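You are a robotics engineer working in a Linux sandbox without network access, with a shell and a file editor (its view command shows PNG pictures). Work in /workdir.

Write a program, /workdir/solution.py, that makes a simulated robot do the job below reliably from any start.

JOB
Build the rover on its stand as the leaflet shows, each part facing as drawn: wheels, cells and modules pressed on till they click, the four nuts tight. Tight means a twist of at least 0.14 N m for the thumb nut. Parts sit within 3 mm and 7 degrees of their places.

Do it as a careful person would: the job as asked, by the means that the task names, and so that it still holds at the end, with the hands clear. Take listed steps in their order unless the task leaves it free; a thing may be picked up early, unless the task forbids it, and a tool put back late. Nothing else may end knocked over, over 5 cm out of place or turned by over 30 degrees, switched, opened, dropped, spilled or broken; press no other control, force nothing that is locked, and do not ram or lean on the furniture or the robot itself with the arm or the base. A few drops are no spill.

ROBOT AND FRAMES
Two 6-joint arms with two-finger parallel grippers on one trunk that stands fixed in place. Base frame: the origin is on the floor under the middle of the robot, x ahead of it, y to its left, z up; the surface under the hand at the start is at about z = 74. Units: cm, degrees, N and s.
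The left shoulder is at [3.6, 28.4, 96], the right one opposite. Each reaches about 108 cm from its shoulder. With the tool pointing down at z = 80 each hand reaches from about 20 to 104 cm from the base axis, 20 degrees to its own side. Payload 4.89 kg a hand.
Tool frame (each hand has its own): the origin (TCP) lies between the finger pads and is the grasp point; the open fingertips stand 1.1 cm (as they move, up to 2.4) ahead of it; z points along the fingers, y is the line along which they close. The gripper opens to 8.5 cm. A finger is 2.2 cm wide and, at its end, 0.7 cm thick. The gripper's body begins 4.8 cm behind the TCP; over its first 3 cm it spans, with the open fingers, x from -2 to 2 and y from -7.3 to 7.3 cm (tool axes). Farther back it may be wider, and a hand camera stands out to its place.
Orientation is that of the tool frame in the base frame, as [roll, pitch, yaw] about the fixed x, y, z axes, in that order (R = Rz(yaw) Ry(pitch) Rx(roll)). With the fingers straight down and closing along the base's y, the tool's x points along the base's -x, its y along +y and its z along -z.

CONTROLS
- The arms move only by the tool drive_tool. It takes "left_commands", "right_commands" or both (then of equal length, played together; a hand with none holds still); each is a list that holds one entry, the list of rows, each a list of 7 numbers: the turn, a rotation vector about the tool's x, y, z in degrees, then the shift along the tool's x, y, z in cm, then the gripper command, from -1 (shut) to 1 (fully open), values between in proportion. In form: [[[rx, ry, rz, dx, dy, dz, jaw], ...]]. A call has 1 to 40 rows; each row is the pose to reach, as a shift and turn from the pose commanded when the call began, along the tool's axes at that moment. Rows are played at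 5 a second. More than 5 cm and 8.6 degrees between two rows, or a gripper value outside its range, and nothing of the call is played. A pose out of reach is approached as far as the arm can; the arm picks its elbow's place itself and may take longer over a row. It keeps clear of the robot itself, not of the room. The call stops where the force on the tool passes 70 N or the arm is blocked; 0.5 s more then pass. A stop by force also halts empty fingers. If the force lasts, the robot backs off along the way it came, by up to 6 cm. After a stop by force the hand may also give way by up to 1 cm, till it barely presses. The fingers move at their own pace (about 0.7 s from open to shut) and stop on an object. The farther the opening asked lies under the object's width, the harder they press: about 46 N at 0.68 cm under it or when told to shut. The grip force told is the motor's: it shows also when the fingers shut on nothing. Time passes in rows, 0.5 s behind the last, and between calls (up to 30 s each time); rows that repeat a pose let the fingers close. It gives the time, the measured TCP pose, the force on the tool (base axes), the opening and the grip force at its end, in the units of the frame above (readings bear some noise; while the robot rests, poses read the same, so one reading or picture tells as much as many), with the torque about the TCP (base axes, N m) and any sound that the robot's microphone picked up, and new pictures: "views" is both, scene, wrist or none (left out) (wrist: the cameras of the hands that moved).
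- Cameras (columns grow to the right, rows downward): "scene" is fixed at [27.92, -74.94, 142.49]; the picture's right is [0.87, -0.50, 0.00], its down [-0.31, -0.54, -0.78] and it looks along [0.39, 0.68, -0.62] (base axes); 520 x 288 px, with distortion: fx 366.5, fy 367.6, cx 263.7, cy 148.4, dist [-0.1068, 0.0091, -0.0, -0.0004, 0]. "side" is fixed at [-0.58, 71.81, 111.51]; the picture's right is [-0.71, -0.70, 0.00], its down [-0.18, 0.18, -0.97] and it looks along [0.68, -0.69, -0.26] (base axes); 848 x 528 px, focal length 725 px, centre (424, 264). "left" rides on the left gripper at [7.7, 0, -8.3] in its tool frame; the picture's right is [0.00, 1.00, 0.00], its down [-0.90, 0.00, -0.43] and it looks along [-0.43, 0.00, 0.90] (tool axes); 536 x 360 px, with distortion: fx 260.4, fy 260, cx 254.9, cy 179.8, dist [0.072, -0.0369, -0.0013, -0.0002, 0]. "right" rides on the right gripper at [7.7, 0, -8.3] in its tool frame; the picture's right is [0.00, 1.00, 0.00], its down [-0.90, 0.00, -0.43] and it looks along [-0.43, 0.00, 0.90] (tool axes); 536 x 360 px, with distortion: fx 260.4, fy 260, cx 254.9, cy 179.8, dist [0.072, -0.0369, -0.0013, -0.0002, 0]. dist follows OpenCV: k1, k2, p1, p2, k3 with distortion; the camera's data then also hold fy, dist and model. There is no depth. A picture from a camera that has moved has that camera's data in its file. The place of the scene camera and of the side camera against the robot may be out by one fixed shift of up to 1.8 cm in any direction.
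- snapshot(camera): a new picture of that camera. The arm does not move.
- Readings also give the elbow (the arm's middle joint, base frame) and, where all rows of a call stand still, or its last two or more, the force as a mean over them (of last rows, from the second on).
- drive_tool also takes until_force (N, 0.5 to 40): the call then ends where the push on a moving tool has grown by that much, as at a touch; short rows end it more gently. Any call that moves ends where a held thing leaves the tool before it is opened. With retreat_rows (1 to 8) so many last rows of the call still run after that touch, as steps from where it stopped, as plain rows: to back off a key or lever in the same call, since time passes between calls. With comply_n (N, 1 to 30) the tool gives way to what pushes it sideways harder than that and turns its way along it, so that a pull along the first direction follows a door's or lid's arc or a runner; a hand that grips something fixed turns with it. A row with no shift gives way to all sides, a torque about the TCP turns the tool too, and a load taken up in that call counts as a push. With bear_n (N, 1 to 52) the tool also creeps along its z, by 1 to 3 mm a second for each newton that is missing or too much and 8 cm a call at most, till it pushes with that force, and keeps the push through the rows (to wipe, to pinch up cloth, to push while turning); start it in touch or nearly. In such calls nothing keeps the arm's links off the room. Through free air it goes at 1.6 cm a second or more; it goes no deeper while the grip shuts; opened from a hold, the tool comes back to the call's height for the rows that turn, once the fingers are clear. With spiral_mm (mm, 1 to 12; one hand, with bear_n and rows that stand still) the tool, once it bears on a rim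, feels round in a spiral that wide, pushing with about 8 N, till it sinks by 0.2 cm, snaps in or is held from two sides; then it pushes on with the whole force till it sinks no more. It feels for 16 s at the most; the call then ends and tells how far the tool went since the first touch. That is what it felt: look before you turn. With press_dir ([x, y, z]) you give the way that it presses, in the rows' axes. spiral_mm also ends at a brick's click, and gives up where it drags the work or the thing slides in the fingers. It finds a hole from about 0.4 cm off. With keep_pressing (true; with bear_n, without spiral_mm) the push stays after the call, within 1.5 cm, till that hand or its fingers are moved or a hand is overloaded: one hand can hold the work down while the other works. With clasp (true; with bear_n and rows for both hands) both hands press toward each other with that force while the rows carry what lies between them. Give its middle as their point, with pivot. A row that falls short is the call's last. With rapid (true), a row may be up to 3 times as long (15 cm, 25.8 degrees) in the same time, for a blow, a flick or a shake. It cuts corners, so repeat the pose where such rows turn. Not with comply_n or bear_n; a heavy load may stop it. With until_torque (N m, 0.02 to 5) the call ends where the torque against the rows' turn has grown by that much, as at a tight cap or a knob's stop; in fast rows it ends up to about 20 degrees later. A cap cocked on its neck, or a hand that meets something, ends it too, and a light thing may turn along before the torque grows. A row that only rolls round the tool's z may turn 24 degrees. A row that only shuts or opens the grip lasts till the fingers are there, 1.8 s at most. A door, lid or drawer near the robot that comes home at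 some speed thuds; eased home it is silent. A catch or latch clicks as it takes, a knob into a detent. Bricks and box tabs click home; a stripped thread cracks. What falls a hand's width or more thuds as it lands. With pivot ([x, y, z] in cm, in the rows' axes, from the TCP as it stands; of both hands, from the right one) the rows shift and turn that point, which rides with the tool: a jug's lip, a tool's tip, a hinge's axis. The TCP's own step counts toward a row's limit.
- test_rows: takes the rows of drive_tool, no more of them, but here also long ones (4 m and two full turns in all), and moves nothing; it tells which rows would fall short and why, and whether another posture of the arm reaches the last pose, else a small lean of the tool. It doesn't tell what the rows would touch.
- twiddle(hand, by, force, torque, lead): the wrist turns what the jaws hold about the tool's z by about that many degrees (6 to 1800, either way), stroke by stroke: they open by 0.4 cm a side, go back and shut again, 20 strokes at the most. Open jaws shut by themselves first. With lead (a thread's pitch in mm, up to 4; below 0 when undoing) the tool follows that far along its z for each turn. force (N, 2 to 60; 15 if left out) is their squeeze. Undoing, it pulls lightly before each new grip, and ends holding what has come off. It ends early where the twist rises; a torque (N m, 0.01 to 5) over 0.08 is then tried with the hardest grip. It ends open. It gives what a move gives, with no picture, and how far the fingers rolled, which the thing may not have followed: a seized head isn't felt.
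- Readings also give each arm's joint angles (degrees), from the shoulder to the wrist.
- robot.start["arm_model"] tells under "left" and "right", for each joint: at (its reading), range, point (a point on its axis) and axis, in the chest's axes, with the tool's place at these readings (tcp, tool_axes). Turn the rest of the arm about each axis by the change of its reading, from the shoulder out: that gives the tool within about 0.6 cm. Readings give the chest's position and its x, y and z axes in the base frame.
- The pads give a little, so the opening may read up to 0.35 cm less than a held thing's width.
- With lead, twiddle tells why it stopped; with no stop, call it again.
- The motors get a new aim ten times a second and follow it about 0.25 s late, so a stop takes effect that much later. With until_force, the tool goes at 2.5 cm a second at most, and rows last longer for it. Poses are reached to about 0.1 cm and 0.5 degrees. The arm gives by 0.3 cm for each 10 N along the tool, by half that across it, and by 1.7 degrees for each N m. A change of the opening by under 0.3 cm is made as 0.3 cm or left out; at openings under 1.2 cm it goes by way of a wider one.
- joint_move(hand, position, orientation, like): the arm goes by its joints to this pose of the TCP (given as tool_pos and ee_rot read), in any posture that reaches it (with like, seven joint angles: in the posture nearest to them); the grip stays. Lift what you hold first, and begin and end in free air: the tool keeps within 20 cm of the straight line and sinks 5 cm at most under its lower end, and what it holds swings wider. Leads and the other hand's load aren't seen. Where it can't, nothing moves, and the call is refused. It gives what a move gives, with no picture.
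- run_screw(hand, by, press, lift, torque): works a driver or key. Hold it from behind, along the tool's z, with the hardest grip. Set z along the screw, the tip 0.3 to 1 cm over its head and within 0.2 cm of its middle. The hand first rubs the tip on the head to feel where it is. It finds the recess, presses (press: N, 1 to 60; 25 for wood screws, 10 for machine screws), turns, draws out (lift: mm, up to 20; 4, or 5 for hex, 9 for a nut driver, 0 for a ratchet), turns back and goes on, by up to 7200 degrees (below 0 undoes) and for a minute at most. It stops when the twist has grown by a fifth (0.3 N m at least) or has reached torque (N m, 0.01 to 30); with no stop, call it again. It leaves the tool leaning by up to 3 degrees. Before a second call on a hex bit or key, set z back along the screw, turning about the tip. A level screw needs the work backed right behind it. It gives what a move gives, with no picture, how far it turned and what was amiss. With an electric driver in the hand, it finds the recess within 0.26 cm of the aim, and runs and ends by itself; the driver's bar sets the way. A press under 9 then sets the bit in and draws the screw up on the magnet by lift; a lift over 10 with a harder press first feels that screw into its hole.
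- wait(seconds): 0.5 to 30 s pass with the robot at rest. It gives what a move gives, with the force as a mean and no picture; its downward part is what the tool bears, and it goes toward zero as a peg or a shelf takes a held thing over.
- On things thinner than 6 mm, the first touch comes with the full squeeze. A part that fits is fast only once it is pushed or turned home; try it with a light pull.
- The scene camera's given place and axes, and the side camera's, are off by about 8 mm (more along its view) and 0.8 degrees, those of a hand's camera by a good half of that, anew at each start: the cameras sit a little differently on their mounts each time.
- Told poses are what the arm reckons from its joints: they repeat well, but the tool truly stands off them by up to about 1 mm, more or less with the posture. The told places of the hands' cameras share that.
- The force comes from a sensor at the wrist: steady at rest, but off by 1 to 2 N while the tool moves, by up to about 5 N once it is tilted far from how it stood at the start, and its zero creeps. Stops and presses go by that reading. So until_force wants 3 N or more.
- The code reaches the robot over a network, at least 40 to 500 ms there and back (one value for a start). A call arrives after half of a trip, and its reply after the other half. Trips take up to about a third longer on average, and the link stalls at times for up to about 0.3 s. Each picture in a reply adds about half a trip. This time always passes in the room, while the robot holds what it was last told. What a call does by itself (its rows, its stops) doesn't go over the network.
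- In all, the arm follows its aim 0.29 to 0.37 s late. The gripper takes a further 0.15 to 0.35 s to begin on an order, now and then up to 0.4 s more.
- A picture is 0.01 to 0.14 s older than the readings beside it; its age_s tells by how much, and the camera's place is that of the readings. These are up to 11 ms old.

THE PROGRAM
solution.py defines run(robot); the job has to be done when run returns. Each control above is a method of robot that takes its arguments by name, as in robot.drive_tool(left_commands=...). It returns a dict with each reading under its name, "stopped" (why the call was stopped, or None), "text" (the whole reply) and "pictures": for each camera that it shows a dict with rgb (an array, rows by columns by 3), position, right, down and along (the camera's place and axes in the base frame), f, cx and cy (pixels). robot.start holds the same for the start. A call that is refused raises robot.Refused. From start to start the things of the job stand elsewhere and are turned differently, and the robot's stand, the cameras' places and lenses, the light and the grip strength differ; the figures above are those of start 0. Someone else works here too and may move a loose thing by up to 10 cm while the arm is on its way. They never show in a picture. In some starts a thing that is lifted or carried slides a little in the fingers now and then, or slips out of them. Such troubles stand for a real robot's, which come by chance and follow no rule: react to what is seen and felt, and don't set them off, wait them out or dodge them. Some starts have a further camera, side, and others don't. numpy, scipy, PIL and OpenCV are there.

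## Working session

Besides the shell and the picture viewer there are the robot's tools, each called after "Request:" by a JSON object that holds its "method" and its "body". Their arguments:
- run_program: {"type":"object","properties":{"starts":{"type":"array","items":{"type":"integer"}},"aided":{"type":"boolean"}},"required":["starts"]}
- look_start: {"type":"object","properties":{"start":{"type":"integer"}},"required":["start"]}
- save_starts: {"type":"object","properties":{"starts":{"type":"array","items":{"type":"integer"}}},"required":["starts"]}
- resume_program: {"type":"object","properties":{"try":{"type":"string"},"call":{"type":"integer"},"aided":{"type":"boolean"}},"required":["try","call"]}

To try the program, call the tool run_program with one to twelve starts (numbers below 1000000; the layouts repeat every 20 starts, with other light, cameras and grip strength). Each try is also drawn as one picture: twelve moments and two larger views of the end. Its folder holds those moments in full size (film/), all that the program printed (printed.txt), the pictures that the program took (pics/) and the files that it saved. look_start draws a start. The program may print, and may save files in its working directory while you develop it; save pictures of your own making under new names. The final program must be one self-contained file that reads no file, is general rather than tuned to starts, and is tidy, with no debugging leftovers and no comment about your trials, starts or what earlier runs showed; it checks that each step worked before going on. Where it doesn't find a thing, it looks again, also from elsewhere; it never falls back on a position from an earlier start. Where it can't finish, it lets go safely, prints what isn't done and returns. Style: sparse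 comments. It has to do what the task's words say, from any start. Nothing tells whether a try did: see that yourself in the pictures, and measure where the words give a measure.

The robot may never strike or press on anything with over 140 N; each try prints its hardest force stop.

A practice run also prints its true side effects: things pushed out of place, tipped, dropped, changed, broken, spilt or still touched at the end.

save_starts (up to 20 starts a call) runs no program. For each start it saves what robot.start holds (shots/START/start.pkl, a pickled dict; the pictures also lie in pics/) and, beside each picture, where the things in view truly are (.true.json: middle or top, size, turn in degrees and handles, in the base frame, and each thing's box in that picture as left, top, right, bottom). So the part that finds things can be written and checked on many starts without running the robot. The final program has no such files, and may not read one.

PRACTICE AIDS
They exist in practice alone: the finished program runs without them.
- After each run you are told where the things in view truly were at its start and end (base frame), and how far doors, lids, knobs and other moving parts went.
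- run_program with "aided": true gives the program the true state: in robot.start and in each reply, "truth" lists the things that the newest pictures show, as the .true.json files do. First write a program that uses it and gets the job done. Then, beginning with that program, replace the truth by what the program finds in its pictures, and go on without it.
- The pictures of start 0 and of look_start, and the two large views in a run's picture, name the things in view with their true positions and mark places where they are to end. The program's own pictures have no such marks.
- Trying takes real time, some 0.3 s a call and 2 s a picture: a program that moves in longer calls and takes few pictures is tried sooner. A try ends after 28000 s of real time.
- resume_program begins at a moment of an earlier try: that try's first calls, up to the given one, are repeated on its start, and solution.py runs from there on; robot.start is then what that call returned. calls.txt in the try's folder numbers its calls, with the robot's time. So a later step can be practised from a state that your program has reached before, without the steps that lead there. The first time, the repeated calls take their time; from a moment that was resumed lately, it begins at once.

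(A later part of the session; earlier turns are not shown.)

View /workdir/pics/m.png

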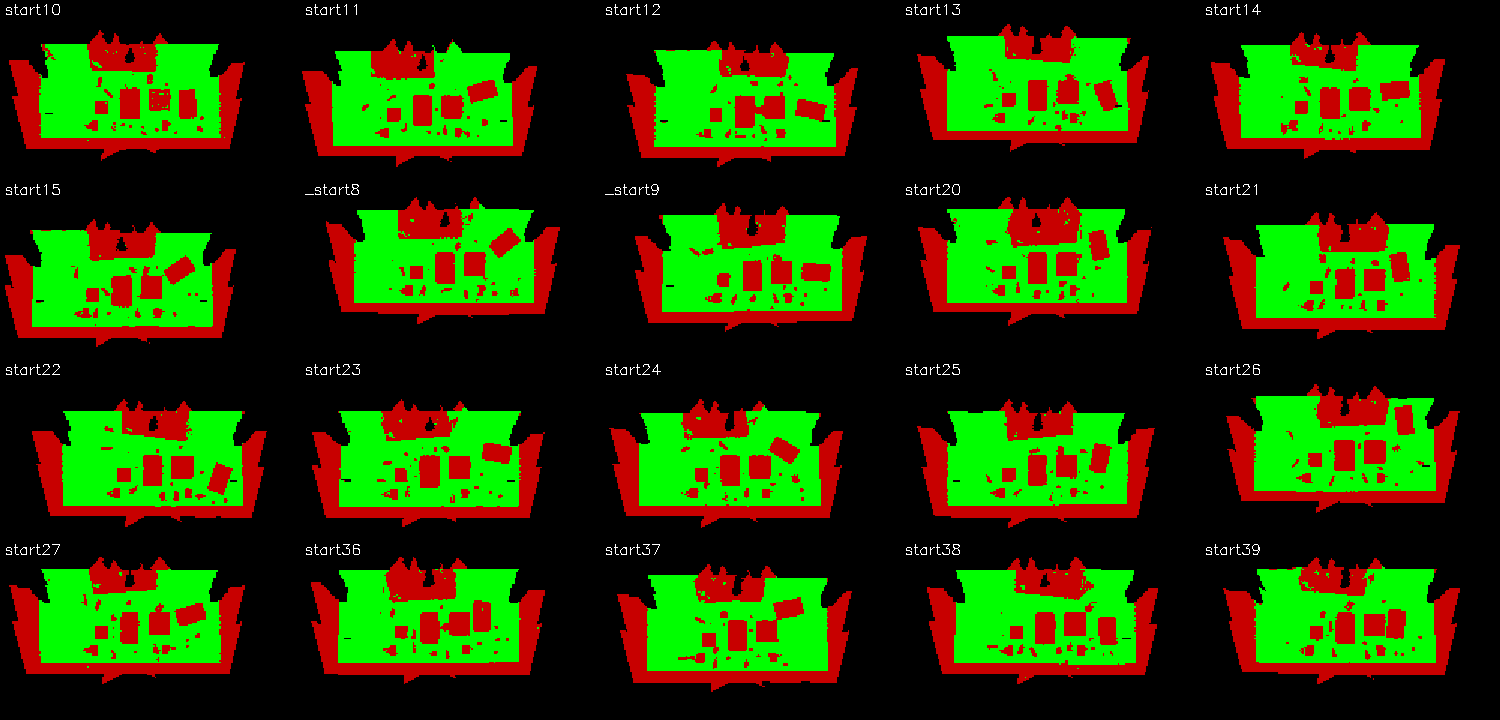

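```bash
cd /workdir && for r in 022_start25 020_start8 020_start11; do awk '/plan wheel/{f=1} /==== 4/{f=0} f' runs/$r/log.txt | grep -E "left -?[0-9]|CHECK|MISS|hold|snap" | sed 's/  */ /g' | cut -c1-170; echo; done; grep -h "falls short" -B3 runs/022_start2[14]/log.txt | cut -c1-330
```

```text
[118 321s] hold [-0.032 0.013 1.083] [179.79 0. -89.79] pre d[-0.007 0.026 -0.002] r[0.1 0.17 0. ] free d[-0.015 -0. 0.015] r[ 0. 0.06 -0.01] 0.36
[121 326s] left 1.89 F 0.0 d[0.057 1.888 0.003] r[-0.13 -0.11 0.11] False
[123 330s] left 0.75 F 2.6 d[-0.023 0.748 0.053] r[-0.13 -0.11 0.11] False
[124 333s] left 0.23 F -0.0 d[0.017 0.228 0.063] r[-0.23 -0.11 0.01] False
[125 336s] left 0.14 F 11.5 d[-0.063 0.138 0.083] r[ 0.27 -0.11 0.21] False
[126 338s] left 0.06 F 25.2 d[-0.123 0.058 0.253] r[ 0.87 -0.2 0.41] False
[127 341s] r drive_tool 6 t255 [56.39 15.15 79.18] F [ 0.6 32.3 1.9] T [ 0.32 -0.03 0.11] w 5.56 g 46.3 | heard: snap
[127 341s] left -0.14 F 32.1 d[-0.113 -0.142 0.323] r[ 1.37 -0.4 0.51] True
[134 353s] CHECK wheel d[0.015 0.076 0.074] r[-1.93 0.15 -0.07] [0.11 1.93] 0.45 True
[140 362s] plan wheel [ 41.253 -15.542 77.279] [ -0.06 0. -179.86] left 0.35 [ 41.253 -15.543 78.311] [180. -0.06 90.14] -> [56.503 0.586 78.831] [179.98 0.09 90.25] seat
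[147 374s] plan wheel [ 41.205 -15.567 77.262] [ -0.05 0. -179.94] left 0.35 [ 41.205 -15.567 78.294] [-180. -0.05 90.06] -> [56.503 0.586 78.831] [179.98 0.09 90.25] sea
[152 380s] hold [-0.016 0.003 1.029] [179.46 -0. -90.02] pre d[-0.001 0.005 0.001] r[0.1 0.34 0.1 ] free d[-0.019 -0. 0.023] r[-0. 0.01 -0. ] 0.35
[155 385s] left 1.91 F 0.0 d[-0.021 -1.909 0.001] r[-0.17 0.24 -0.26] False
[157 389s] left 0.69 F -0.2 d[-0.021 -0.689 0.051] r[-0.17 0.24 -0.26] False
[158 392s] left 0.24 F 0.1 d[ 0.029 -0.239 0.061] r[ 0.03 -0.26 0.25] False
[159 395s] left 0.03 F 9.0 d[-0.021 -0.029 0.061] r[-0.27 -0.36 0.05] False
[160 398s] left -0.01 F 25.4 d[-0.071 0.011 0.161] r[-0.77 -0.26 -0.35] False
[161 401s] left -0.31 F 30.6 d[-0.081 0.311 0.161] r[-1.07 -0.26 -0.35] False
[162 404s] left -0.53 F 36.6 d[-0.061 0.531 0.241] r[-1.47 -0.35 -0.75] False
[163 407s] left -0.59 F 49.9 d[-0.081 0.591 0.401] r[-2.17 -0.44 -1.44] False
[164 411s] l drive_tool 6 t326 [56.39 1.27 79.34] F [ 1. -62.6 3.3] T [-0.91 0.01 -1.02] w 5.56 g 45.8 | heard: snap
[164 411s] left -0.70 F 62.4 d[-0.101 0.701 0.511] r[-2.78 -0.51 -2.43] True
[171 427s] CHECK wheel d[-0.027 -0.053 0.004] r[3.43 0. 0.64] [0.06 3.49] 0.42 True

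[116 246s] plan spacer [70.047 13.555 75.8 ] [0.18 0.96 0. ] left 0.12 [70.066 13.551 76.938] [-179.67 -0.92 150. ] -> [81.504 19.024 76.938] [180. 0. 180.] layover
[121 255s] plan spacer [70.059 13.587 75.798] [-0. -0. 0.] left 0.09 [70.059 13.587 76.936] [-180. 0. 150.] -> [81.504 19.024 76.938] [180. 0. 180.] layover
[126 261s] hold [-0.01 -0.001 1.126] [-179.96 -0.14 150. ] pre d[0.01 0.027 0.003] r[0.13 0.04 0.1 ] free d[ 0.056 0.001 -0.024] r[ 0.01 0.7 -0. ] 0.12
[129 266s] left 1.03 F 0.0 d[0.029 0.045 1.034] r[ 0.07 -0.06 0. ] False
[147 289s] hold [-0.006 0.002 1.048] [179.3 0. -89.89] pre d[-0.014 0.054 -0.002] r[ 0. 0.67 -0.01] free d[-0.045 0.001 0.046] r[-0. 0.01 -0.01] 0.36
[150 293s] left 1.97 F 0.0 d[-0.041 1.972 0.01 ] r[ 0.12 -0.19 0.08] False
[152 297s] left 0.73 F 1.1 d[-0.031 0.732 0.01 ] r[ 0.12 -0.19 0.08] False
[153 300s] left 0.21 F 0.8 d[-0.021 0.212 0.01 ] r[ 0.12 -0.09 0.08] False
[154 302s] left 0.05 F 9.6 d[-0.041 0.052 0.1 ] r[ 0.32 -0.18 0.28] False
[155 304s] left 0.02 F 20.8 d[-0.111 0.022 0.18 ] r[ 0.82 -0.28 0.48] False
[156 306s] left -0.09 F 31.5 d[-0.201 -0.088 0.28 ] r[ 1.32 -0.28 0.68] False
[157 309s] left -0.49 F 34.3 d[-0.221 -0.488 0.3 ] r[ 1.52 -0.27 0.97] False
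[158 312s] left -0.53 F 45.6 d[-0.241 -0.528 0.41 ] r[ 2.12 -0.36 1.37] False
[159 315s] left -0.62 F 59.0 d[-0.251 -0.618 0.58 ] r[ 2.73 -0.43 1.96] False
[159 315s] MISS [0. 0. 0.]
[161 320s] left 2.42 F 0.0 d[-0.01 2.421 0.198] r[-0.29 0.02 -0.18] False
[163 323s] left 0.77 F 3.0 d[-0.01 0.771 0.058] r[-0.19 0.02 -0.18] False
[164 326s] left 0.24 F 1.1 d[-0.01 0.241 0.158] r[-0.19 -0.08 -0.18] False
[165 329s] left 0.00 F 7.4 d[-0.01 0.001 0.218] r[-0.09 -0.08 0.02] False
[166 332s] left -0.05 F 20.4 d[-0.06 -0.049 0.268] r[ 0.51 -0.17 0.52] False
[167 336s] left -0.09 F 33.1 d[-0.1 -0.089 0.318] r[ 1.11 -0.26 0.82] False
[168 339s] left -0.16 F 45.9 d[-0.12 -0.159 0.398] r[ 1.81 -0.45 1.31] False
[169 343s] r drive_tool 6 t352 [71.36 9.74 79.05] F [ 5.6 55.7 0.8] T [ 0.74 -0.06 0.9 ] w 5.53 g 45.5 | heard: snap
[169 343s] left -0.24 F 55.5 d[-0.1 -0.239 0.508] r[ 2.52 -0.42 2.1 ] True
[176 358s] CHECK wheel d[-0.006 0.076 0.025] r[-1.85 -0.21 -0.13] [0.08 1.85] 0.42 True
[182 367s] plan wheel [ 56.256 -20.504 77.2 ] [ -0.05 0. 179.88] left 0.37 [ 56.256 -20.505 78.232] [180. -0.05 89.88] -> [71.494 -4.351 78.768] [-179.95 0.08 90.07] seat
[189 378s] plan wheel [ 56.195 -20.47 77.219] [ -0.04 0. -179.95] left 0.37 [ 56.195 -20.471 78.251] [-180. -0.04 90.05] -> [71.494 -4.351 78.768] [-179.95 0.08 90.07] se
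[194 385s] hold [-0.008 0.005 1.064] [179.91 -0. -90.06] pre d[-0.019 0.02 -0.005] r[ 0.1 0.15 -0.02] free d[-0.021 -0. 0.011] r[-0. -0.01 -0. ] 0.35
[197 390s] left 1.94 F 0.0 d[-0.008 -1.939 0.067] r[ 0.28 0.04 -0.05] False
[199 395s] left 0.61 F 0.2 d[ 0.022 -0.609 -0.013] r[ 0.28 0.04 -0.05] False
[200 397s] left 0.26 F 0.2 d[ 0.002 -0.259 0.007] r[ 0.28 0.04 -0.05] False
[201 400s] left 0.09 F 9.6 d[-0.058 -0.089 0.087] r[-0.12 -0.06 -0.25] False
[202 403s] l drive_tool 6 t417 [71.36 -4.28 78.98] F [ 1.7 -21.4 1.8] T [-0.29 0.01 -0.14] w 5.56 g 46.8 | heard: snap
[202 403s] left -0.03 F 21.8 d[-0.098 0.031 0.177] r[-0.72 -0.16 -0.45] True
[209 414s] CHECK wheel d[-0.027 -0.044 0.053] r[3.25 0.15 0.58] [0.07 3.31] 0.41 True

[118 271s] hold [-0.019 0.007 1.072] [179.65 0. 89.99] pre d[-0.017 0.024 -0.005] r[-0.1 -0.16 0.07] free d[-0.014 -0. 0.003] r[-0. -0.02 0.01] 0.39
[121 276s] left 1.95 F 0.0 d[ 0.051 -1.949 0.002] r[0.2 0.05 0.26] False
[123 280s] left 0.73 F 3.4 d[ 0.041 -0.729 0.072] r[ 0.1 0.05 -0.24] False
[124 283s] left 0.21 F 0.6 d[ 0.011 -0.209 0.022] r[ 0.2 0.05 -0.24] False
[125 286s] left 0.13 F 13.5 d[ 0.021 -0.129 0.072] r[-0.2 0.05 -0.14] False
[126 289s] r drive_tool 6 t303 [56.45 10.71 78.9 ] F [ -2. -26.1 6.1] T [-0.03 -0.01 0.1 ] w 5.55 g 43.0 | heard: snap
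[126 289s] left -0.00 F 26.0 d[0.041 0.001 0.082] r[-0.7 0.06 -0.14] True
[133 300s] CHECK wheel d[ 0.033 -0.126 0.075] r[ 2.37 0.07 -0.11] [0.15 2.37] 0.42 True
[133 300s] plan wheel [41.218 41.57 77.206] [ 0.25 0. -179.79] left 0.51 [41.218 41.575 78.238] [-180. -0.25 -89.79] -> [56.541 25.434 78.797] [-179.99 -0.07 89.53] seat
[141 313s] plan wheel [41.2 41.539 77.266] [-0.02 0. 0.2 ] left 0.54 [41.2 41.539 78.298] [180. -0.02 -89.8 ] -> [56.541 25.434 78.797] [179.99 0.07 -90.47] seat
[146 321s] hold [-0.035 0.003 1.085] [179.57 0. -89.85] pre d[-0.007 0.025 -0.001] r[ 0.1 0.31 -0.03] free d[-0.021 0. 0.023] r[ 0. 0.04 -0.02] 0.34
[149 327s] left 1.89 F 0.0 d[0.017 1.894 0.044] r[-0.27 -0.14 -0.05] False
[151 332s] left 0.70 F 0.9 d[-0.043 0.704 0.044] r[ 0.23 -0.04 -0.05] False
[152 335s] left 0.20 F 0.1 d[-0.003 0.204 0.014] r[ 0.13 0.06 -0.05] False
[153 338s] left 0.06 F 10.5 d[-0.003 0.064 0.094] r[0.33 0.06 0.15] False
[154 342s] left 0.02 F 26.7 d[-0.003 0.024 0.124] r[0.93 0.06 0.25] False
[155 346s] left -0.33 F 29.6 d[-0.013 -0.326 0.044] r[1.33 0.06 0.25] False
[156 350s] left -0.51 F 38.7 d[-0.003 -0.506 0.014] r[1.63 0.06 0.65] False
[157 354s] l drive_tool 6 t377 [56.51 24.81 78.91] F [-1.9 53.3 4.8] T [0.66 0.04 0.73] w 5.53 g 42.1 | heard: snap
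[157 354s] left -0.61 F 53.1 d[-0.003 -0.606 0.064] r[2.42 0.09 1.65] True
[164 373s] CHECK wheel d[-0.002 0.074 0.052] r[-2.22 -0.04 -0.29] [0.09 2.24] 0.43 True

[499 2673s] hold [-0.783  0.011  2.619] [-179.74  -59.77   -0.25] pre d[ 0.003 -0.005 -0.   ] r[-0.03  0.4  -0.05] free d[ 0.03   0.    -0.031] r[ 0.    0.42 -0.  ] 0.45
[500 2675s]    r drive_tool 5  t1862 [45.94 13.38 79.94] F [-2.   0.4 -1.5] T [ 0.01 -0.26 -0.13] w 2.6 g 38.0 
[501 2678s]    r drive_tool 16  t1866 [44.68 15.78 82.08] F [ 3.5  0.9 -4.6] T [-0.38 -0.19 -0.27] w 2.6 g 38.0 | right hand out of reach, approached as far as the arm can: row 14 (row 14: the arm would meet the other arm; short by 1.5 cm and 0.0 degrees)
[501 2678s] SETBACK the right hand falls short
--
[472 2206s] inspected nut d[ 0.326  0.552 -0.218] r[ 3.54  4.95 76.17] [ 37.42  -34.527  74.245] [-28.77  -0.    92.56] [2.66 0.29 0.93]
[472 2207s] plan nut [ 37.42  -34.527  74.245] [-28.77  -0.    92.56] left 1.13 [ 36.881 -34.551  76.993] [ 180.     28.77 -177.44] -> [64.347 17.481 83.241] [179.96  -0.13 165.56] seat
[473 2208s]    l drive_tool 14  t1476 [ 36.98 -34.72  82.95] F [ 1.2  0.  -1.6] T [ 0.    0.06 -0.01] w 3.6 g 0.0 | left hand out of reach, approached as far as the arm can: row 9 (row 9: the arm would meet the other arm; short by 0.1 cm and 10.0 degrees)
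[473 2208s] SETBACK the left hand falls short
```

```bash
cd /workdir && wc -l src/*.py
```

```text
   233 src/a_geometry.py
    24 src/b_colours.py
   196 src/c_models.py
   172 src/d_vision.py
   209 src/e_search.py
   263 src/f_world.py
   173 src/g_arm.py
   297 src/h_plan.py
   174 src/i_moves.py
   370 src/j_build.py
  2111 total
```

```bash
cd /workdir && cat src/a_geometry.py src/b_colours.py src/c_models.py
```

```text
"""Builds the rover on its stand, in the leaflet's order.

Parts are modelled as unions of boxes and cylinders and found by fitting these models to the
hand cameras' pictures. Grasps are planned against the same models. Units: cm, degrees, N.
"""
import contextlib
import copy
import functools
import itertools
import re

import cv2
import numpy as np
from numpy.linalg import inv as inverse
from scipy.sparse.csgraph import dijkstra
from scipy.spatial import ConvexHull, cKDTree
from scipy.spatial.transform import Rotation

X, Y, Z = np.eye(3)
HANDS = ('left', 'right')
TABLE = 74.0


# ---------------------------------------------------------------- geometry

def unit(v):
    return v / np.maximum(np.linalg.norm(v, axis=-1, keepdims=True), 1e-12)


def frame(rotation=np.eye(3), origin=(0, 0, 0)):
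    pose = np.eye(4)
    pose[:3, :3], pose[:3, 3] = rotation, origin
    return pose


def shift(*vector):
    return frame(origin=np.hstack(vector))


def spin(axis, degrees):
    return frame(Rotation.from_rotvec(unit(np.asarray(axis, float)) * degrees, degrees=True).as_matrix())


def apply(pose, points):
    return np.asarray(points, float) @ pose[:3, :3].T + pose[:3, 3]


def moved(pose, origin):
    return frame(pose[:3, :3], origin)


def twisted(pose, twist):
    """The pose turned about its own origin by twist[:3] (radians, base axes) and shifted by twist[3:]."""
    return frame(Rotation.from_rotvec(twist[:3]).as_matrix() @ pose[:3, :3], pose[:3, 3] + twist[3:])


def twist_between(start, end):
    return np.r_[Rotation.from_matrix(end[:3, :3] @ start[:3, :3].T).as_rotvec(), end[:3, 3] - start[:3, 3]]


def gap(a, b):
    """Distance and angle between two poses."""
    twist = twist_between(a, b)
    return np.linalg.norm(twist[3:]), np.degrees(np.linalg.norm(twist[:3]))


def angle(a, b):
    return np.degrees(np.arccos(np.clip(unit(a) @ unit(b), -1, 1)))


def swing(source, target):
    """The least turn that takes one direction into another."""
    axis = np.cross(source, target)
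    if np.linalg.norm(axis) < 1e-9:
        axis = np.cross(source, X if abs(unit(source)[0]) < 0.9 else Y)
    return spin(axis, angle(source, target))


def spaced(length, step):
    """Evenly spread values in (-1, 1) for a stretch of that length."""
    count = max(1, int(np.ceil(length / step)))
    return (np.arange(count) + 0.5) / count * 2 - 1


def box(material, xs, ys, zs):
    low, high = np.sort([xs, ys, zs]).T
    return [(False, (low + high) / 2, np.eye(3), (high - low) / 2, MATERIALS.index(material))]


def rod(material, radius, xs, ys, zs):
    """A cylinder along the one coordinate that is given as a pair."""
    spans = [np.atleast_1d(s) for s in (xs, ys, zs)]
    along = int(np.argmax([len(s) for s in spans]))
    axes = np.roll(np.eye(3), along + 1, axis=0)
    half = np.array([radius, radius, np.ptp(spans[along]) / 2])
    return [(True, np.array([s.mean() for s in spans]), axes, half, MATERIALS.index(material))]


def both(half, middle=0.0):
    return middle - half, middle + half


def plate(material, half_x, half_y, radius, zs):
    prims = box(material, both(half_x), both(half_y - radius), zs) + box(material, both(half_x - radius), both(half_y), zs)
    for x, y in itertools.product(both(half_x - radius), both(half_y - radius)):
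        prims += rod(material, radius, x, y, zs)
    return prims


def walls(material, xs, ys, zs, thickness):
    """Four walls round the opening xs by ys."""
    (x0, x1), (y0, y1), t = sorted(xs), sorted(ys), thickness
    return (box(material, (x0 - t, x0), (y0 - t, y1 + t), zs) + box(material, (x1, x1 + t), (y0 - t, y1 + t), zs)
            + box(material, (x0 - t, x1 + t), (y0 - t, y0), zs) + box(material, (x0 - t, x1 + t), (y1, y1 + t), zs))


class Shape:
    """A union of boxes and cylinders (round ones lie along their own z)."""

    def __init__(self, round_, centre, axes, half, material):
        self.round, self.centre, self.axes, self.half, self.material = round_, centre, axes, half, material

    @classmethod
    def of(cls, prims):
        return cls(*(np.array(column) for column in zip(*prims)))

    @classmethod
    def union(cls, shapes):
        return cls(*(np.concatenate(column) for column in zip(*(s.columns() for s in shapes))))

    def columns(self):
        return self.round, self.centre, self.axes, self.half, self.material

    def __len__(self):
        return len(self.round)

    def __getitem__(self, chosen):
        return Shape(*(column[chosen] for column in self.columns()))

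    def at(self, pose):
        return Shape(self.round, apply(pose, self.centre), pose[:3, :3] @ self.axes, self.half, self.material)

    def points(self, index, local):
        """Points given in units of their primitives' half sizes."""
        return self.centre[index] + np.einsum('nij,nj->ni', self.axes[index], local * self.half[index])

    def distance(self, points):
        """Signed distance of each point from the shape."""
        local = np.abs((points[None] - self.centre[:, None]) @ self.axes)
        out = local - self.half[:, None]
        out[self.round, :, 0] = np.hypot(local[self.round, :, 0], local[self.round, :, 1]) - self.half[self.round, :1]
        out[self.round, :, 1] = -1e3
        beyond = np.maximum(out, 0)
        deepest = np.maximum(np.maximum(out[..., 0], out[..., 1]), out[..., 2])
        return (np.sqrt(np.einsum('mni,mni->mn', beyond, beyond)) + np.minimum(deepest, 0)).min(0)

    def cast(self, eye, rays):
        """For unit rays from the eye: distance to the first hit, its primitive (-1: none) and its normal."""
        count = len(rays)
        depth, index, normal = np.full(count, np.inf), np.full(count, -1), np.zeros((count, 3))
        offset = self.centre - eye
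        reach = np.einsum('mi,mi->m', offset, offset) - np.einsum('mi,mi->m', self.half, self.half)
        prim, ray = np.nonzero(offset @ rays.T > np.where(reach > 0, np.sqrt(np.abs(reach)), -np.inf)[:, None])
        origin = np.einsum('mi,mij->mj', -offset, self.axes)[prim]
        way = np.einsum('ni,nij->nj', rays[ray], self.axes[prim])
        way[np.abs(way) < 1e-9] = 1e-9
        half, is_round = self.half[prim], self.round[prim]
        middle, spread = -origin / way, half / np.abs(way)
        o, w = origin[is_round, :2], way[is_round, :2]
        square = np.einsum('ni,ni->n', w, w)
        centre = -np.einsum('ni,ni->n', o, w) / square
        chord = centre ** 2 - (np.einsum('ni,ni->n', o, o) - half[is_round, 0] ** 2) / square
        middle[is_round, :2] = centre[:, None]
        spread[is_round, :2] = np.where(chord > 0, np.sqrt(np.abs(chord)), -1.0)[:, None]
        enter = middle - spread
        face, near = enter.argmax(1), enter.max(1)
        hits = np.nonzero((near < (middle + spread).min(1)) & (near > 0))[0]
        hits = hits[np.argsort(-near[hits])]
        first = np.full(count, -1)
        first[ray[hits]] = hits
        seen = first >= 0
        hits = first[seen]
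        local = -np.eye(3)[face[hits]] * np.sign(way[hits])
        side = is_round[hits] & (face[hits] < 2)
        local[side] = unit((origin[hits] + way[hits] * near[hits, None])[side] * (1, 1, 0))
        depth[seen], index[seen] = near[hits], prim[hits]
        normal[seen] = np.einsum('nij,nj->ni', self.axes[prim[hits]], local)
        return depth, index, normal

    def creases(self, step):
        """Samples along the box edges and cylinder rims: primitive, local place, local direction."""
        rows = []
        for i, half in enumerate(self.half):
            if self.round[i]:
                a = np.pi * spaced(max(2 * np.pi * half[0], 10 * step), step)
                for z in (-1, 1) if half[2] > 0.02 else (1,):
                    rows.append(np.c_[a * 0 + i, np.cos(a), np.sin(a), a * 0 + z, -np.sin(a), np.cos(a), a * 0])
                continue
            for k in range(3):
                t = spaced(2 * half[k], step)
                for a, b in itertools.product((-1, 1), repeat=2) if half[k] > 0.06 else ():
                    place = np.roll(np.c_[t, t * 0 + a, t * 0 + b], k, axis=1)
                    rows.append(np.c_[t * 0 + i, place, np.tile(np.eye(3)[k], (len(t), 1))])
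        return np.vstack(rows)

    def outlines(self, eye, step):
        """Samples along the cylinders' sides as the eye sees them, in the form of creases()."""
        rows = [np.zeros((0, 7))]
        for i in np.nonzero(self.round & (self.half[:, 2] > 0.06))[0]:
            x, y, _ = (eye - self.centre[i]) @ self.axes[i]
            if np.hypot(x, y) > 1.5 * self.half[i, 0]:
                t = spaced(2 * self.half[i, 2], step)
                for a in both(np.arccos(self.half[i, 0] / np.hypot(x, y)), np.arctan2(y, x)):
                    rows.append(np.c_[t * 0 + i, t * 0 + np.cos(a), t * 0 + np.sin(a), t, t * 0, t * 0, t * 0 + 1])
        return np.vstack(rows)

    def skin(self, step):
        """Points that cover the outer surface, edges included."""
        index, local = [], []
        for i, half in enumerate(self.half):
            x, y, z = (np.linspace(-1, 1, int(np.ceil(2 * h / step)) + 1) for h in half)
            if self.round[i]:
                a = np.pi * spaced(max(2 * np.pi * half[0], 8 * step), step)
                grid = np.array([(np.cos(b), np.sin(b), c) for b in a for c in z]
                                + [(p, q, c) for p in x for q in y for c in (-1, 1) if p * p + q * q < 0.9])
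            else:
                grid = np.stack(np.meshgrid(x, y, z), -1).reshape(-1, 3)
                grid = grid[np.abs(grid).max(1) > 0.999]
            index.append(np.full(len(grid), i))
            local.append(grid)
        points = self.points(np.concatenate(index), np.vstack(local))
        points = points[np.concatenate([self.distance(p) for p in np.array_split(points, len(points) // 2000 + 1)]) > -0.02]
        return points[np.unique(np.round(points / (0.4 * step)), axis=0, return_index=True)[1]]


# ---------------------------------------------------------------- models

# Per material, in hundredths: the colour of an upward face against the table's, then two clusters
# of its tints (share, mean, lower triangle of the covariance's root).
LOOKS = {
    'table': ((100, 100, 100), (1, -61, 1, 0, 24, -1, 2, 0, 0, 3), (99, 10, 0, 0, 14, 0, 2, 1, 0, 2)),
    'black': ((48, 41, 47), (78, -69, 10, 7, 31, 1, 4, 3, 1, 5), (22, -94, 15, -5, 33, 1, 19, 8, -1, 13)),
    'deck': ((68, 61, 75), (97, -33, 9, 17, 15, 0, 2, 1, 0, 2), (3, -88, 6, 2, 34, 1, 9, 0, -5, 5)),
    'grey': ((124, 112, 129), (56, 27, 10, 13, 13, 0, 2, 1, 0, 2), (44, -32, 7, 4, 22, 1, 6, 1, 0, 4)),
    'steel': ((135, 124, 142), (57, 29, 9, 13, 25, -1, 3, 2, -2, 4), (43, -24, 8, 1, 15, 0, 8, 1, 1, 4)),
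    'white': ((158, 142, 158), (62, 28, 10, 8, 21, 0, 3, 3, -2, 4), (38, -12, 10, 0, 20, -1, 4, 2, 0, 4)),
    'red': ((151, 55, 55), (71, -24, 88, -1, 20, -5, 10, 2, -2, 3), (29, -55, 59, -1, 41, -18, 20, 6, 0, 5)),
    'orange': ((178, 89, 46), (60, -12, 60, -53, 16, -4, 6, 8, -6, 7), (40, -63, 67, -66, 16, -3, 7, 7, -17, 9)),
    'wood': ((143, 110, 88), (39, 26, 19, -15, 10, 0, 7, 1, -3, 4), (61, 10, 28, -21, 19, 0, 3, 2, -2, 3)),
    'yellow': ((155, 125, 58), (70, 1, 22, -69, 25, -7, 7, 27, -10, 19), (30, -59, 33, -66, 25, -13, 16, 27, -17, 21)),
    'brass': ((133, 102, 42), (34, 0, 13, -28, 44, -4, 5, 19, -13, 16), (66, -56, 32, -82, 40, -2, 4, 14, -8, 16)),
    'pcb': ((38, 86, 57), (23, -7, -19, -9, 36, 14, 9, 12, 4, 4), (77, -54, -62, -34, 16, 1, 15, 1, 5, 3)),
    'teal': ((50, 106, 117), (33, -69, -57, 3, 15, -1, 13, 1, -2, 4), (67, -11, -59, 9, 14, 3, 11, 1, -1, 2)),
    'blue': ((57, 80, 155), (90, -7, -29, 60, 16, 3, 6, -2, -3, 3), (10, -57, -24, 50, 25, 3, 8, -3, -10, 5)),
    'purple': ((97, 55, 132), (64, -21, 51, 81, 19, 0, 6, 0, 6, 5), (36, -18, 34, 56, 35, 0, 10, 0, 14, 6))}
MATERIALS = list(LOOKS)
PALETTE = np.array([look[0] for look in LOOKS.values()]) / 100


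# The stand's frame: origin on the table under the chassis' middle, the motors toward +x.
# A part's frame has the stand's axes when the part is in its place (the left one of a pair).
FLOOR, DECK_TOP = 2.6, 6.6
STUDS = ((8.4, 4.6), (8.4, -4.6), (-8.2, 4.0), (-8.2, -4.0))
STUD_TOP = 7.55
CELL_ROWS = (-2.4, -5.6)
HOLDER_TOP = 1.2


def chassis_prims():
    def up(height):
        return FLOOR, FLOOR + height

    prims = plate('red', 9.5, 6.0, 1.1, (FLOOR - 0.4, FLOOR))
    for x, y in STUDS:
        prims += rod('red', 0.27, x, y, (FLOOR, 5.7)) + rod('steel', 0.29, x, y, (5.7, 7.2)) + rod('steel', 0.19, x, y, (7.2, STUD_TOP))
    for s in (-1, 1):
        prims += walls('red', (0.28, 6.92), (s * 3.58, s * 5.63), up(0.7), 0.31)
        prims += box('red', (0.2, 2.8), (s * 3.27, s * 3.58), up(2.0))
        for xs in ((0.2, 1.1), (1.9, 2.8)):
            prims += box('red', xs, (s * 5.63, s * 5.94), up(2.0))
        for x in CELL_ROWS:
            prims += box('yellow' if s < 0 else 'black', both(0.9, x), (s * 3.35, s * 3.8), up(1.7))
            for k in (-1, 1):
                prims += box('black', (x + k * 0.98, x + k * 1.25), (s * 2.23, s * 2.88), up(1.1))
    for x in CELL_ROWS:
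        prims += box('black', both(0.6, x), both(3.35), up(0.14))
    return prims


def trays_shape():
    """The stand, the module holder, the cell rack and the wheel chocks."""
    prims = box('wood', (-4.2, 10.2), (-26.3, -12.7), (0, HOLDER_TOP)) + box('wood', (-6.17, 2.23), (14.65, 23.45), (0, 0.35))
    prims += box('wood', (-3.0, 9.0), both(3.2), (0, FLOOR - 0.4))
    for x in (2.0, 6.2):
        prims += rod('steel', 0.29, x, 0, (FLOOR - 0.4, FLOOR + 0.8))
    for x, y, half_x, half_y in ((7.2, -17.3, 0.35, 1.85), (-0.6, -23.7, 0.45, 0.45), (-0.6, -16.9, 0.3, 0.75), (7.2, -23.9, 0.3, 0.85)):
        prims += box('black', both(half_x, x), both(half_y, y), both(0.01, HOLDER_TOP))
    for x, y in itertools.product((-5.23, -3.37, -0.63, 1.23), (16.45, 21.65)):
        prims += box('black', both(0.17, x), both(0.37, y), (0.35, 0.7))
    for y in (-23.5, 23.5):
        prims += box('wood', (-17.2, -10.8), both(2.2, y), (0, 0.4))
        for x in (-15.7, -11.9):
            prims += box('black', both(0.2, x), both(1.0, y), (0.4, 1.1))
    return Shape.of(prims)


TRAYS = trays_shape()
LEAN = spin(Y, 24.5)
LEAFLET = Shape.of(box('white', (0, 0.3), both(21.1), (0, 29.8))).at(LEAN)
EASEL = Shape.union([Shape.of(box('white', (-0.15, 0.5), both(21.4), (-0.3, 30))).at(LEAN), Shape.of(box('grey', (0, 14), both(21.5), (0, 0.4)))])


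def fingertip(opening):
    """How far the fingertips stand ahead of the TCP."""
    return np.sqrt(5.75 ** 2 - (opening / 2 - 0.55) ** 2) - 3.35


def finger_shape(opening, closed=None):
    """The fingers and their links in the tool frame; with closed, all that they sweep in closing so far."""
    inner = opening if closed is None else closed
    tip, back = max(fingertip(opening), fingertip(inner)), fingertip(opening)
    prims = []
    for s in (-1, 1):
        for half_x, outer, zs in ((1.1, 0.7, (back - 3.8, tip)), (1.1, 1.25, (back - 3.8, tip - 0.65)),
                                  (1.5, 2.4, (back - 4.6, tip - 3.75)), (1.95, 4.0, (back - 7.5, tip - 4.35))):
            prims += box('black', both(half_x), (s * inner / 2, s * min(opening / 2 + outer, 7.5)), zs)
    return Shape.of(prims)


HAND_BODY = Shape.of(box('black', both(2.2), both(4.3), (-10, -4.7)) + box('black', both(2.2), both(7.5), (-10, -5.5))
                     + rod('black', 4.3, 0, 0, (-31, -8.8)) + box('black', (-6.1, 0), both(2.5), (-13, -8.0))
                     + box('black', (0, 10.5), both(2.0), (-13.2, -7.8)))


def turns(axis, count):
    return [spin(axis, 360 * k / count) for k in range(count)]


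TWINS = {'deck': [spin(Z, 180)], 'board': [spin(Z, 180)], 'motor': turns(X, 4)[1:], 'nut': [shift(0, 0, 1.64) @ spin(X, 180)]}
STEADY = {'wheel': [Y, -Y, Z], 'cell': [X], 'sonar': [X, -X], 'radio': [X, Z], 'motor': [Z, -Z, Y], 'nut': [Z, X], 'spacer': [Z, X],
          'driver': [(-0.985, 0, 0.17), Z, -Z]}
SPARE_GRIPS = {'cell': [(Y, 6.4, (0, 0.04, 0), (0.6, 0, 0.6))], 'spacer': [(Z, 3.6, (0, 0, 0), (0.5, 0.5, 0))],
               'nut': [(Z, 1.3, (0, 0, 0.63), (0.5, 0.5, 0))], 'motor': [(Z, 2.25, (-0.6, 0, 0), (1.1, 0.9, 0))],
               'sonar': [(X, 1.8, (-0.31, 0, 1.7), (0, 1.1, 0.7))], 'driver': [(Z, 2.3, (0, 0, 0.56), (0.2, 0.7, 0))],
               'wheel': [(Y, 2.1, (0, -0.08, 0), (1.0, 0, 1.0))]}
ASIDES = {'sonar': [0.4], 'radio': [0.4], 'driver': [0.4], 'motor': [0.4], 'nut': [0.45, 0.85], 'spacer': [0.7]}


class Kind:
    """A sort of part.

    same: turns that leave it alike; keys: the colours to look for;
    grips: (closing axis, width, middle of the gripped faces, their half sizes) in its frame; spare ones serve only to shift it.
    """

    def __init__(self, name, count, prims, keys, same, grips, axis=None):
        self.name, self.count, self.shape, self.same, self.axis = name, count, Shape.of(prims), same, axis
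        self.grips, self.firm_widths = grips + SPARE_GRIPS.get(name, []), [grip[1] for grip in grips]
        self.keys = [MATERIALS.index(key) for key in keys]
        self.skin = self.shape.skin({'deck': 0.5, 'chassis': 0.3}.get(name, 0.25))
        self.middle = self.skin.mean(0)
        self.radius = np.linalg.norm(self.skin - self.middle, axis=1).max()
        self.key_middle = self.skin[self.shape[np.isin(self.shape.material, self.keys)].distance(self.skin) < 0.02].mean(0)
        self.key_height = {'wheel': 3.0, 'spacer': 2.4, 'deck': 1.8, 'motor': 1.6}.get(name, 1.2)
        self.asides = [0] + [side * aside for aside in ASIDES.get(name, ()) for side in (-1, 1)]
        self.twins, self.steady = TWINS.get(name, []), [swing(np.array(up), Z) for up in STEADY.get(name, [Z])]
        self.least_patch = {'wheel': 2.5, 'driver': 0.3, 'nut': 0.6, 'spacer': 0.4}.get(name, 1.0)

    def squared(self, pose):
        """A round part's pose, turned about its axis so that its x lies level."""
        if self.axis is None:
            return pose
        axis = pose[:3, :3] @ self.axis
        level = unit(np.cross(axis, Z)) if abs(axis[2]) < 0.98 else unit(X - axis[0] * axis)
        return pose @ spin(self.axis, np.degrees(np.arctan2(np.cross(pose[:3, 0], level) @ axis, pose[:3, 0] @ level)))

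    def turn_between(self, pose, others):
        """The least turn in degrees from one pose to each of the others."""
        traces = np.einsum('sij,...ij->s...', (pose @ np.array(self.same))[:, :3, :3], others[..., :3, :3])
        return np.degrees(np.arccos(np.clip((traces.max(0) - 1) / 2, -1, 1)))


def deck_prims():
    prims = plate('deck', 9.5, 5.8, 1.1, (-0.4, 0)) + box('orange', both(0.45), both(2.5), (0, 2.37))
    for x, y, half_x, half_y in ((4.8, 0, 0.35, 1.85), (-4.2, 3.0, 0.45, 0.45), (-7.6, 0, 0.3, 0.76)):
        prims += walls('white', both(half_x, x), both(half_y, y), (0, 0.8), 0.3)
    for x, y in STUDS:
        prims += rod('black', 0.35, x, y, both(0.01))
    return prims


def board_prims():
    top = 0.96
    return (box('pcb', both(2.1), both(2.7), (0.8, top)) + box('black', both(1.98), both(2.58), (0, 0.8))
            + box('black', both(0.28), both(1.78), (-0.7, 0)) + walls('white', both(0.28, 0.6), both(0.82, 0.9), (top, top + 0.7), 0.31)
            + box('black', (-0.4, 0.9), (-2.1, -0.8), (top, top + 0.15)) + box('steel', (-2.05, -1.3), (0.82, 1.98), (top, top + 0.37))
            + rod('steel', 0.3, -1.4, -1.0, (top, top + 0.5)) + rod('steel', 0.3, -1.4, -1.9, (top, top + 0.5)))


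def driver_prims():
    prims = (box('red', both(0.9), both(1.3), (0.6, 0.78)) + box('black', both(0.8), both(1.2), (0, 0.6))
             + box('black', both(0.23), both(0.78), (-0.58, 0)) + box('grey', both(0.7), both(0.8), (0.78, 0.98)))
    for y in np.linspace(-0.72, 0.72, 5):
        prims += box('grey', both(0.7), both(0.08, y), (0.98, 1.7))
    return prims + box('black', both(0.66), both(0.7), (0.98, 1.66))


ONE = [np.eye(4)]
KINDS = {kind.name: kind for kind in (
    Kind('chassis', 1, chassis_prims(), ('red',), ONE, []),
    Kind('deck', 1, deck_prims(), ('orange',), ONE, [(X, 0.9, (0, 0, 1.4), (0, 2.5, 0.95))]),
    Kind('wheel', 2, rod('black', 2.77, 0, both(0.95), 0) + rod('brass', 2.17, 0, both(0.96), 0)
         + rod('brass', 0.58, 0, (-1.13, 0), 0) + rod('black', 0.25, 0, (-1.14, 0), 0),
         ('black', 'brass'), turns(Y, 24), [(X, 5.6, (0, 0, 0), (0, 1.0, 0.9))], Y),
    Kind('cell', 2, rod('purple', 0.88, 0, (-2.21, 3.21), 0) + rod('yellow', 0.88, 0, (-3.13, -2.21), 0),
         ('purple',), turns(Y, 24), [(X, 1.8, (0, 0, 0), (0, 1.1, 0.45))], Y),
    Kind('sonar', 1, box('blue', (-0.1, 0.58), both(2.19), (0.6, 2.78)) + box('black', both(0.58), both(1.1), (0, 0.6))
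         + box('black', both(0.23), both(0.7), (-0.68, 0)) + rod('steel', 0.8, (-1.2, -0.1), 1.1, 1.7) + rod('steel', 0.8, (-1.2, -0.1), -1.1, 1.7),
         ('blue',), ONE, [(Y, 4.4, (0.24, 0, 1.7), (0.3, 0, 1.05))]),
    Kind('radio', 1, box('teal', both(0.97), both(0.97), (0, 1.58)) + box('black', both(0.39), both(0.39), (-0.68, 0))
         + rod('brass', 0.3, 0, 0, (1.58, 2.0)) + rod('black', 0.27, 0, 0, (2.0, 4.45)),
         ('teal',), turns(Z, 4), [(X, 2.0, (0, 0, 0.8), (0, 0.9, 0.7))]),
    Kind('board', 1, board_prims(), ('pcb',), ONE, [(X, 4.2, (0, 0, 0.6), (0, 1.1, 0.35)), (Y, 5.4, (0, 0, 0.6), (1.1, 0, 0.35))]),
    Kind('motor', 2, box('grey', (-3.28, 0.92), both(1.0), both(1.12)) + rod('steel', 0.93, (0.92, 2.83), 0, 0)
         + rod('black', 0.93, (2.83, 3.24), 0, 0) + rod('brass', 0.26, -2.1, (1.0, 2.55), 0),
         ('grey',), ONE, [(Y, 2.0, (0.2, 0, 0), (0.7, 0, 1.1)), (X, 6.5, (0, 0, 0), (0, 0.8, 0.8))]),
    Kind('nut', 4, rod('brass', 1.055, 0, 0, (0.37, 1.27)) + rod('brass', 0.7, 0, 0, (0, 0.37)) + rod('black', 0.36, 0, 0, (-0.01, 1.28)),
         ('brass',), turns(Z, 24), [(X, 2.2, (0, 0, 0.8), (0, 0.15, 0.45))], Z),
    Kind('spacer', 4, rod('white', 0.69, 0, 0, both(1.79)) + rod('black', 0.33, 0, 0, both(1.8)),
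         ('white',), [a @ b for a in turns(X, 2) for b in turns(Z, 24)], [(X, 1.4, (0, 0, 0), (0, 0.1, 1.1))], Z),
    Kind('driver', 1, driver_prims(), ('black', 'red'), turns(Z, 2),
         [(Y, 2.6, (0, 0, 0.45), (0.8, 0, 0.33)), (X, 1.8, (0, 0, 0.45), (0, 1.1, 0.33))]))}
CHASSIS = KINDS['chassis'].shape


def placed(x, y, z, turn=np.eye(4)):
    return shift(x, y, z) @ turn


# For each step: the part, how deep it goes in, what makes it fast, what it sits on, and its places.
PLUG = 0.7
STEPS = (('motor', 2.0, None, 'chassis', [placed(3.6, 4.6, 3.76), placed(3.6, -4.6, 3.76, spin(X, 180))]),
         ('wheel', 0.95, 'click', 'chassis', [placed(1.5, 7.35, 3.76), placed(1.5, -7.35, 3.76, spin(Z, 180))]),
         ('cell', 1.6, 'click', 'chassis', [placed(x, 0, 3.74) for x in CELL_ROWS]),
         ('spacer', STUD_TOP - FLOOR, None, 'chassis', [placed(x, y, FLOOR + 1.8) for x, y in STUDS]),
         ('deck', STUD_TOP - DECK_TOP + 0.4, None, 'chassis', [placed(0, 0, DECK_TOP)]),
         ('nut', STUD_TOP - DECK_TOP, 'thread', 'chassis', [placed(x, y, DECK_TOP) for x, y in STUDS]),
         ('board', PLUG, 'click', 'deck', [placed(4.8, 0, 0.8)]),
         ('driver', 0.6, 'click', 'board', [placed(0.6, 0.9, 1.66)]),
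         ('sonar', PLUG, 'click', 'deck', [placed(-7.6, 0, 0.8)]),
         ('radio', PLUG, 'click', 'deck', [placed(-4.2, 3.0, 0.8)]))
WIDE_SLOT = (7.2, -17.3)
SLOTS = {'board': [WIDE_SLOT], 'radio': [(-0.6, -23.7)], 'sonar': [WIDE_SLOT, (-0.6, -16.9)], 'driver': [WIDE_SLOT, (7.2, -23.9)]}
```

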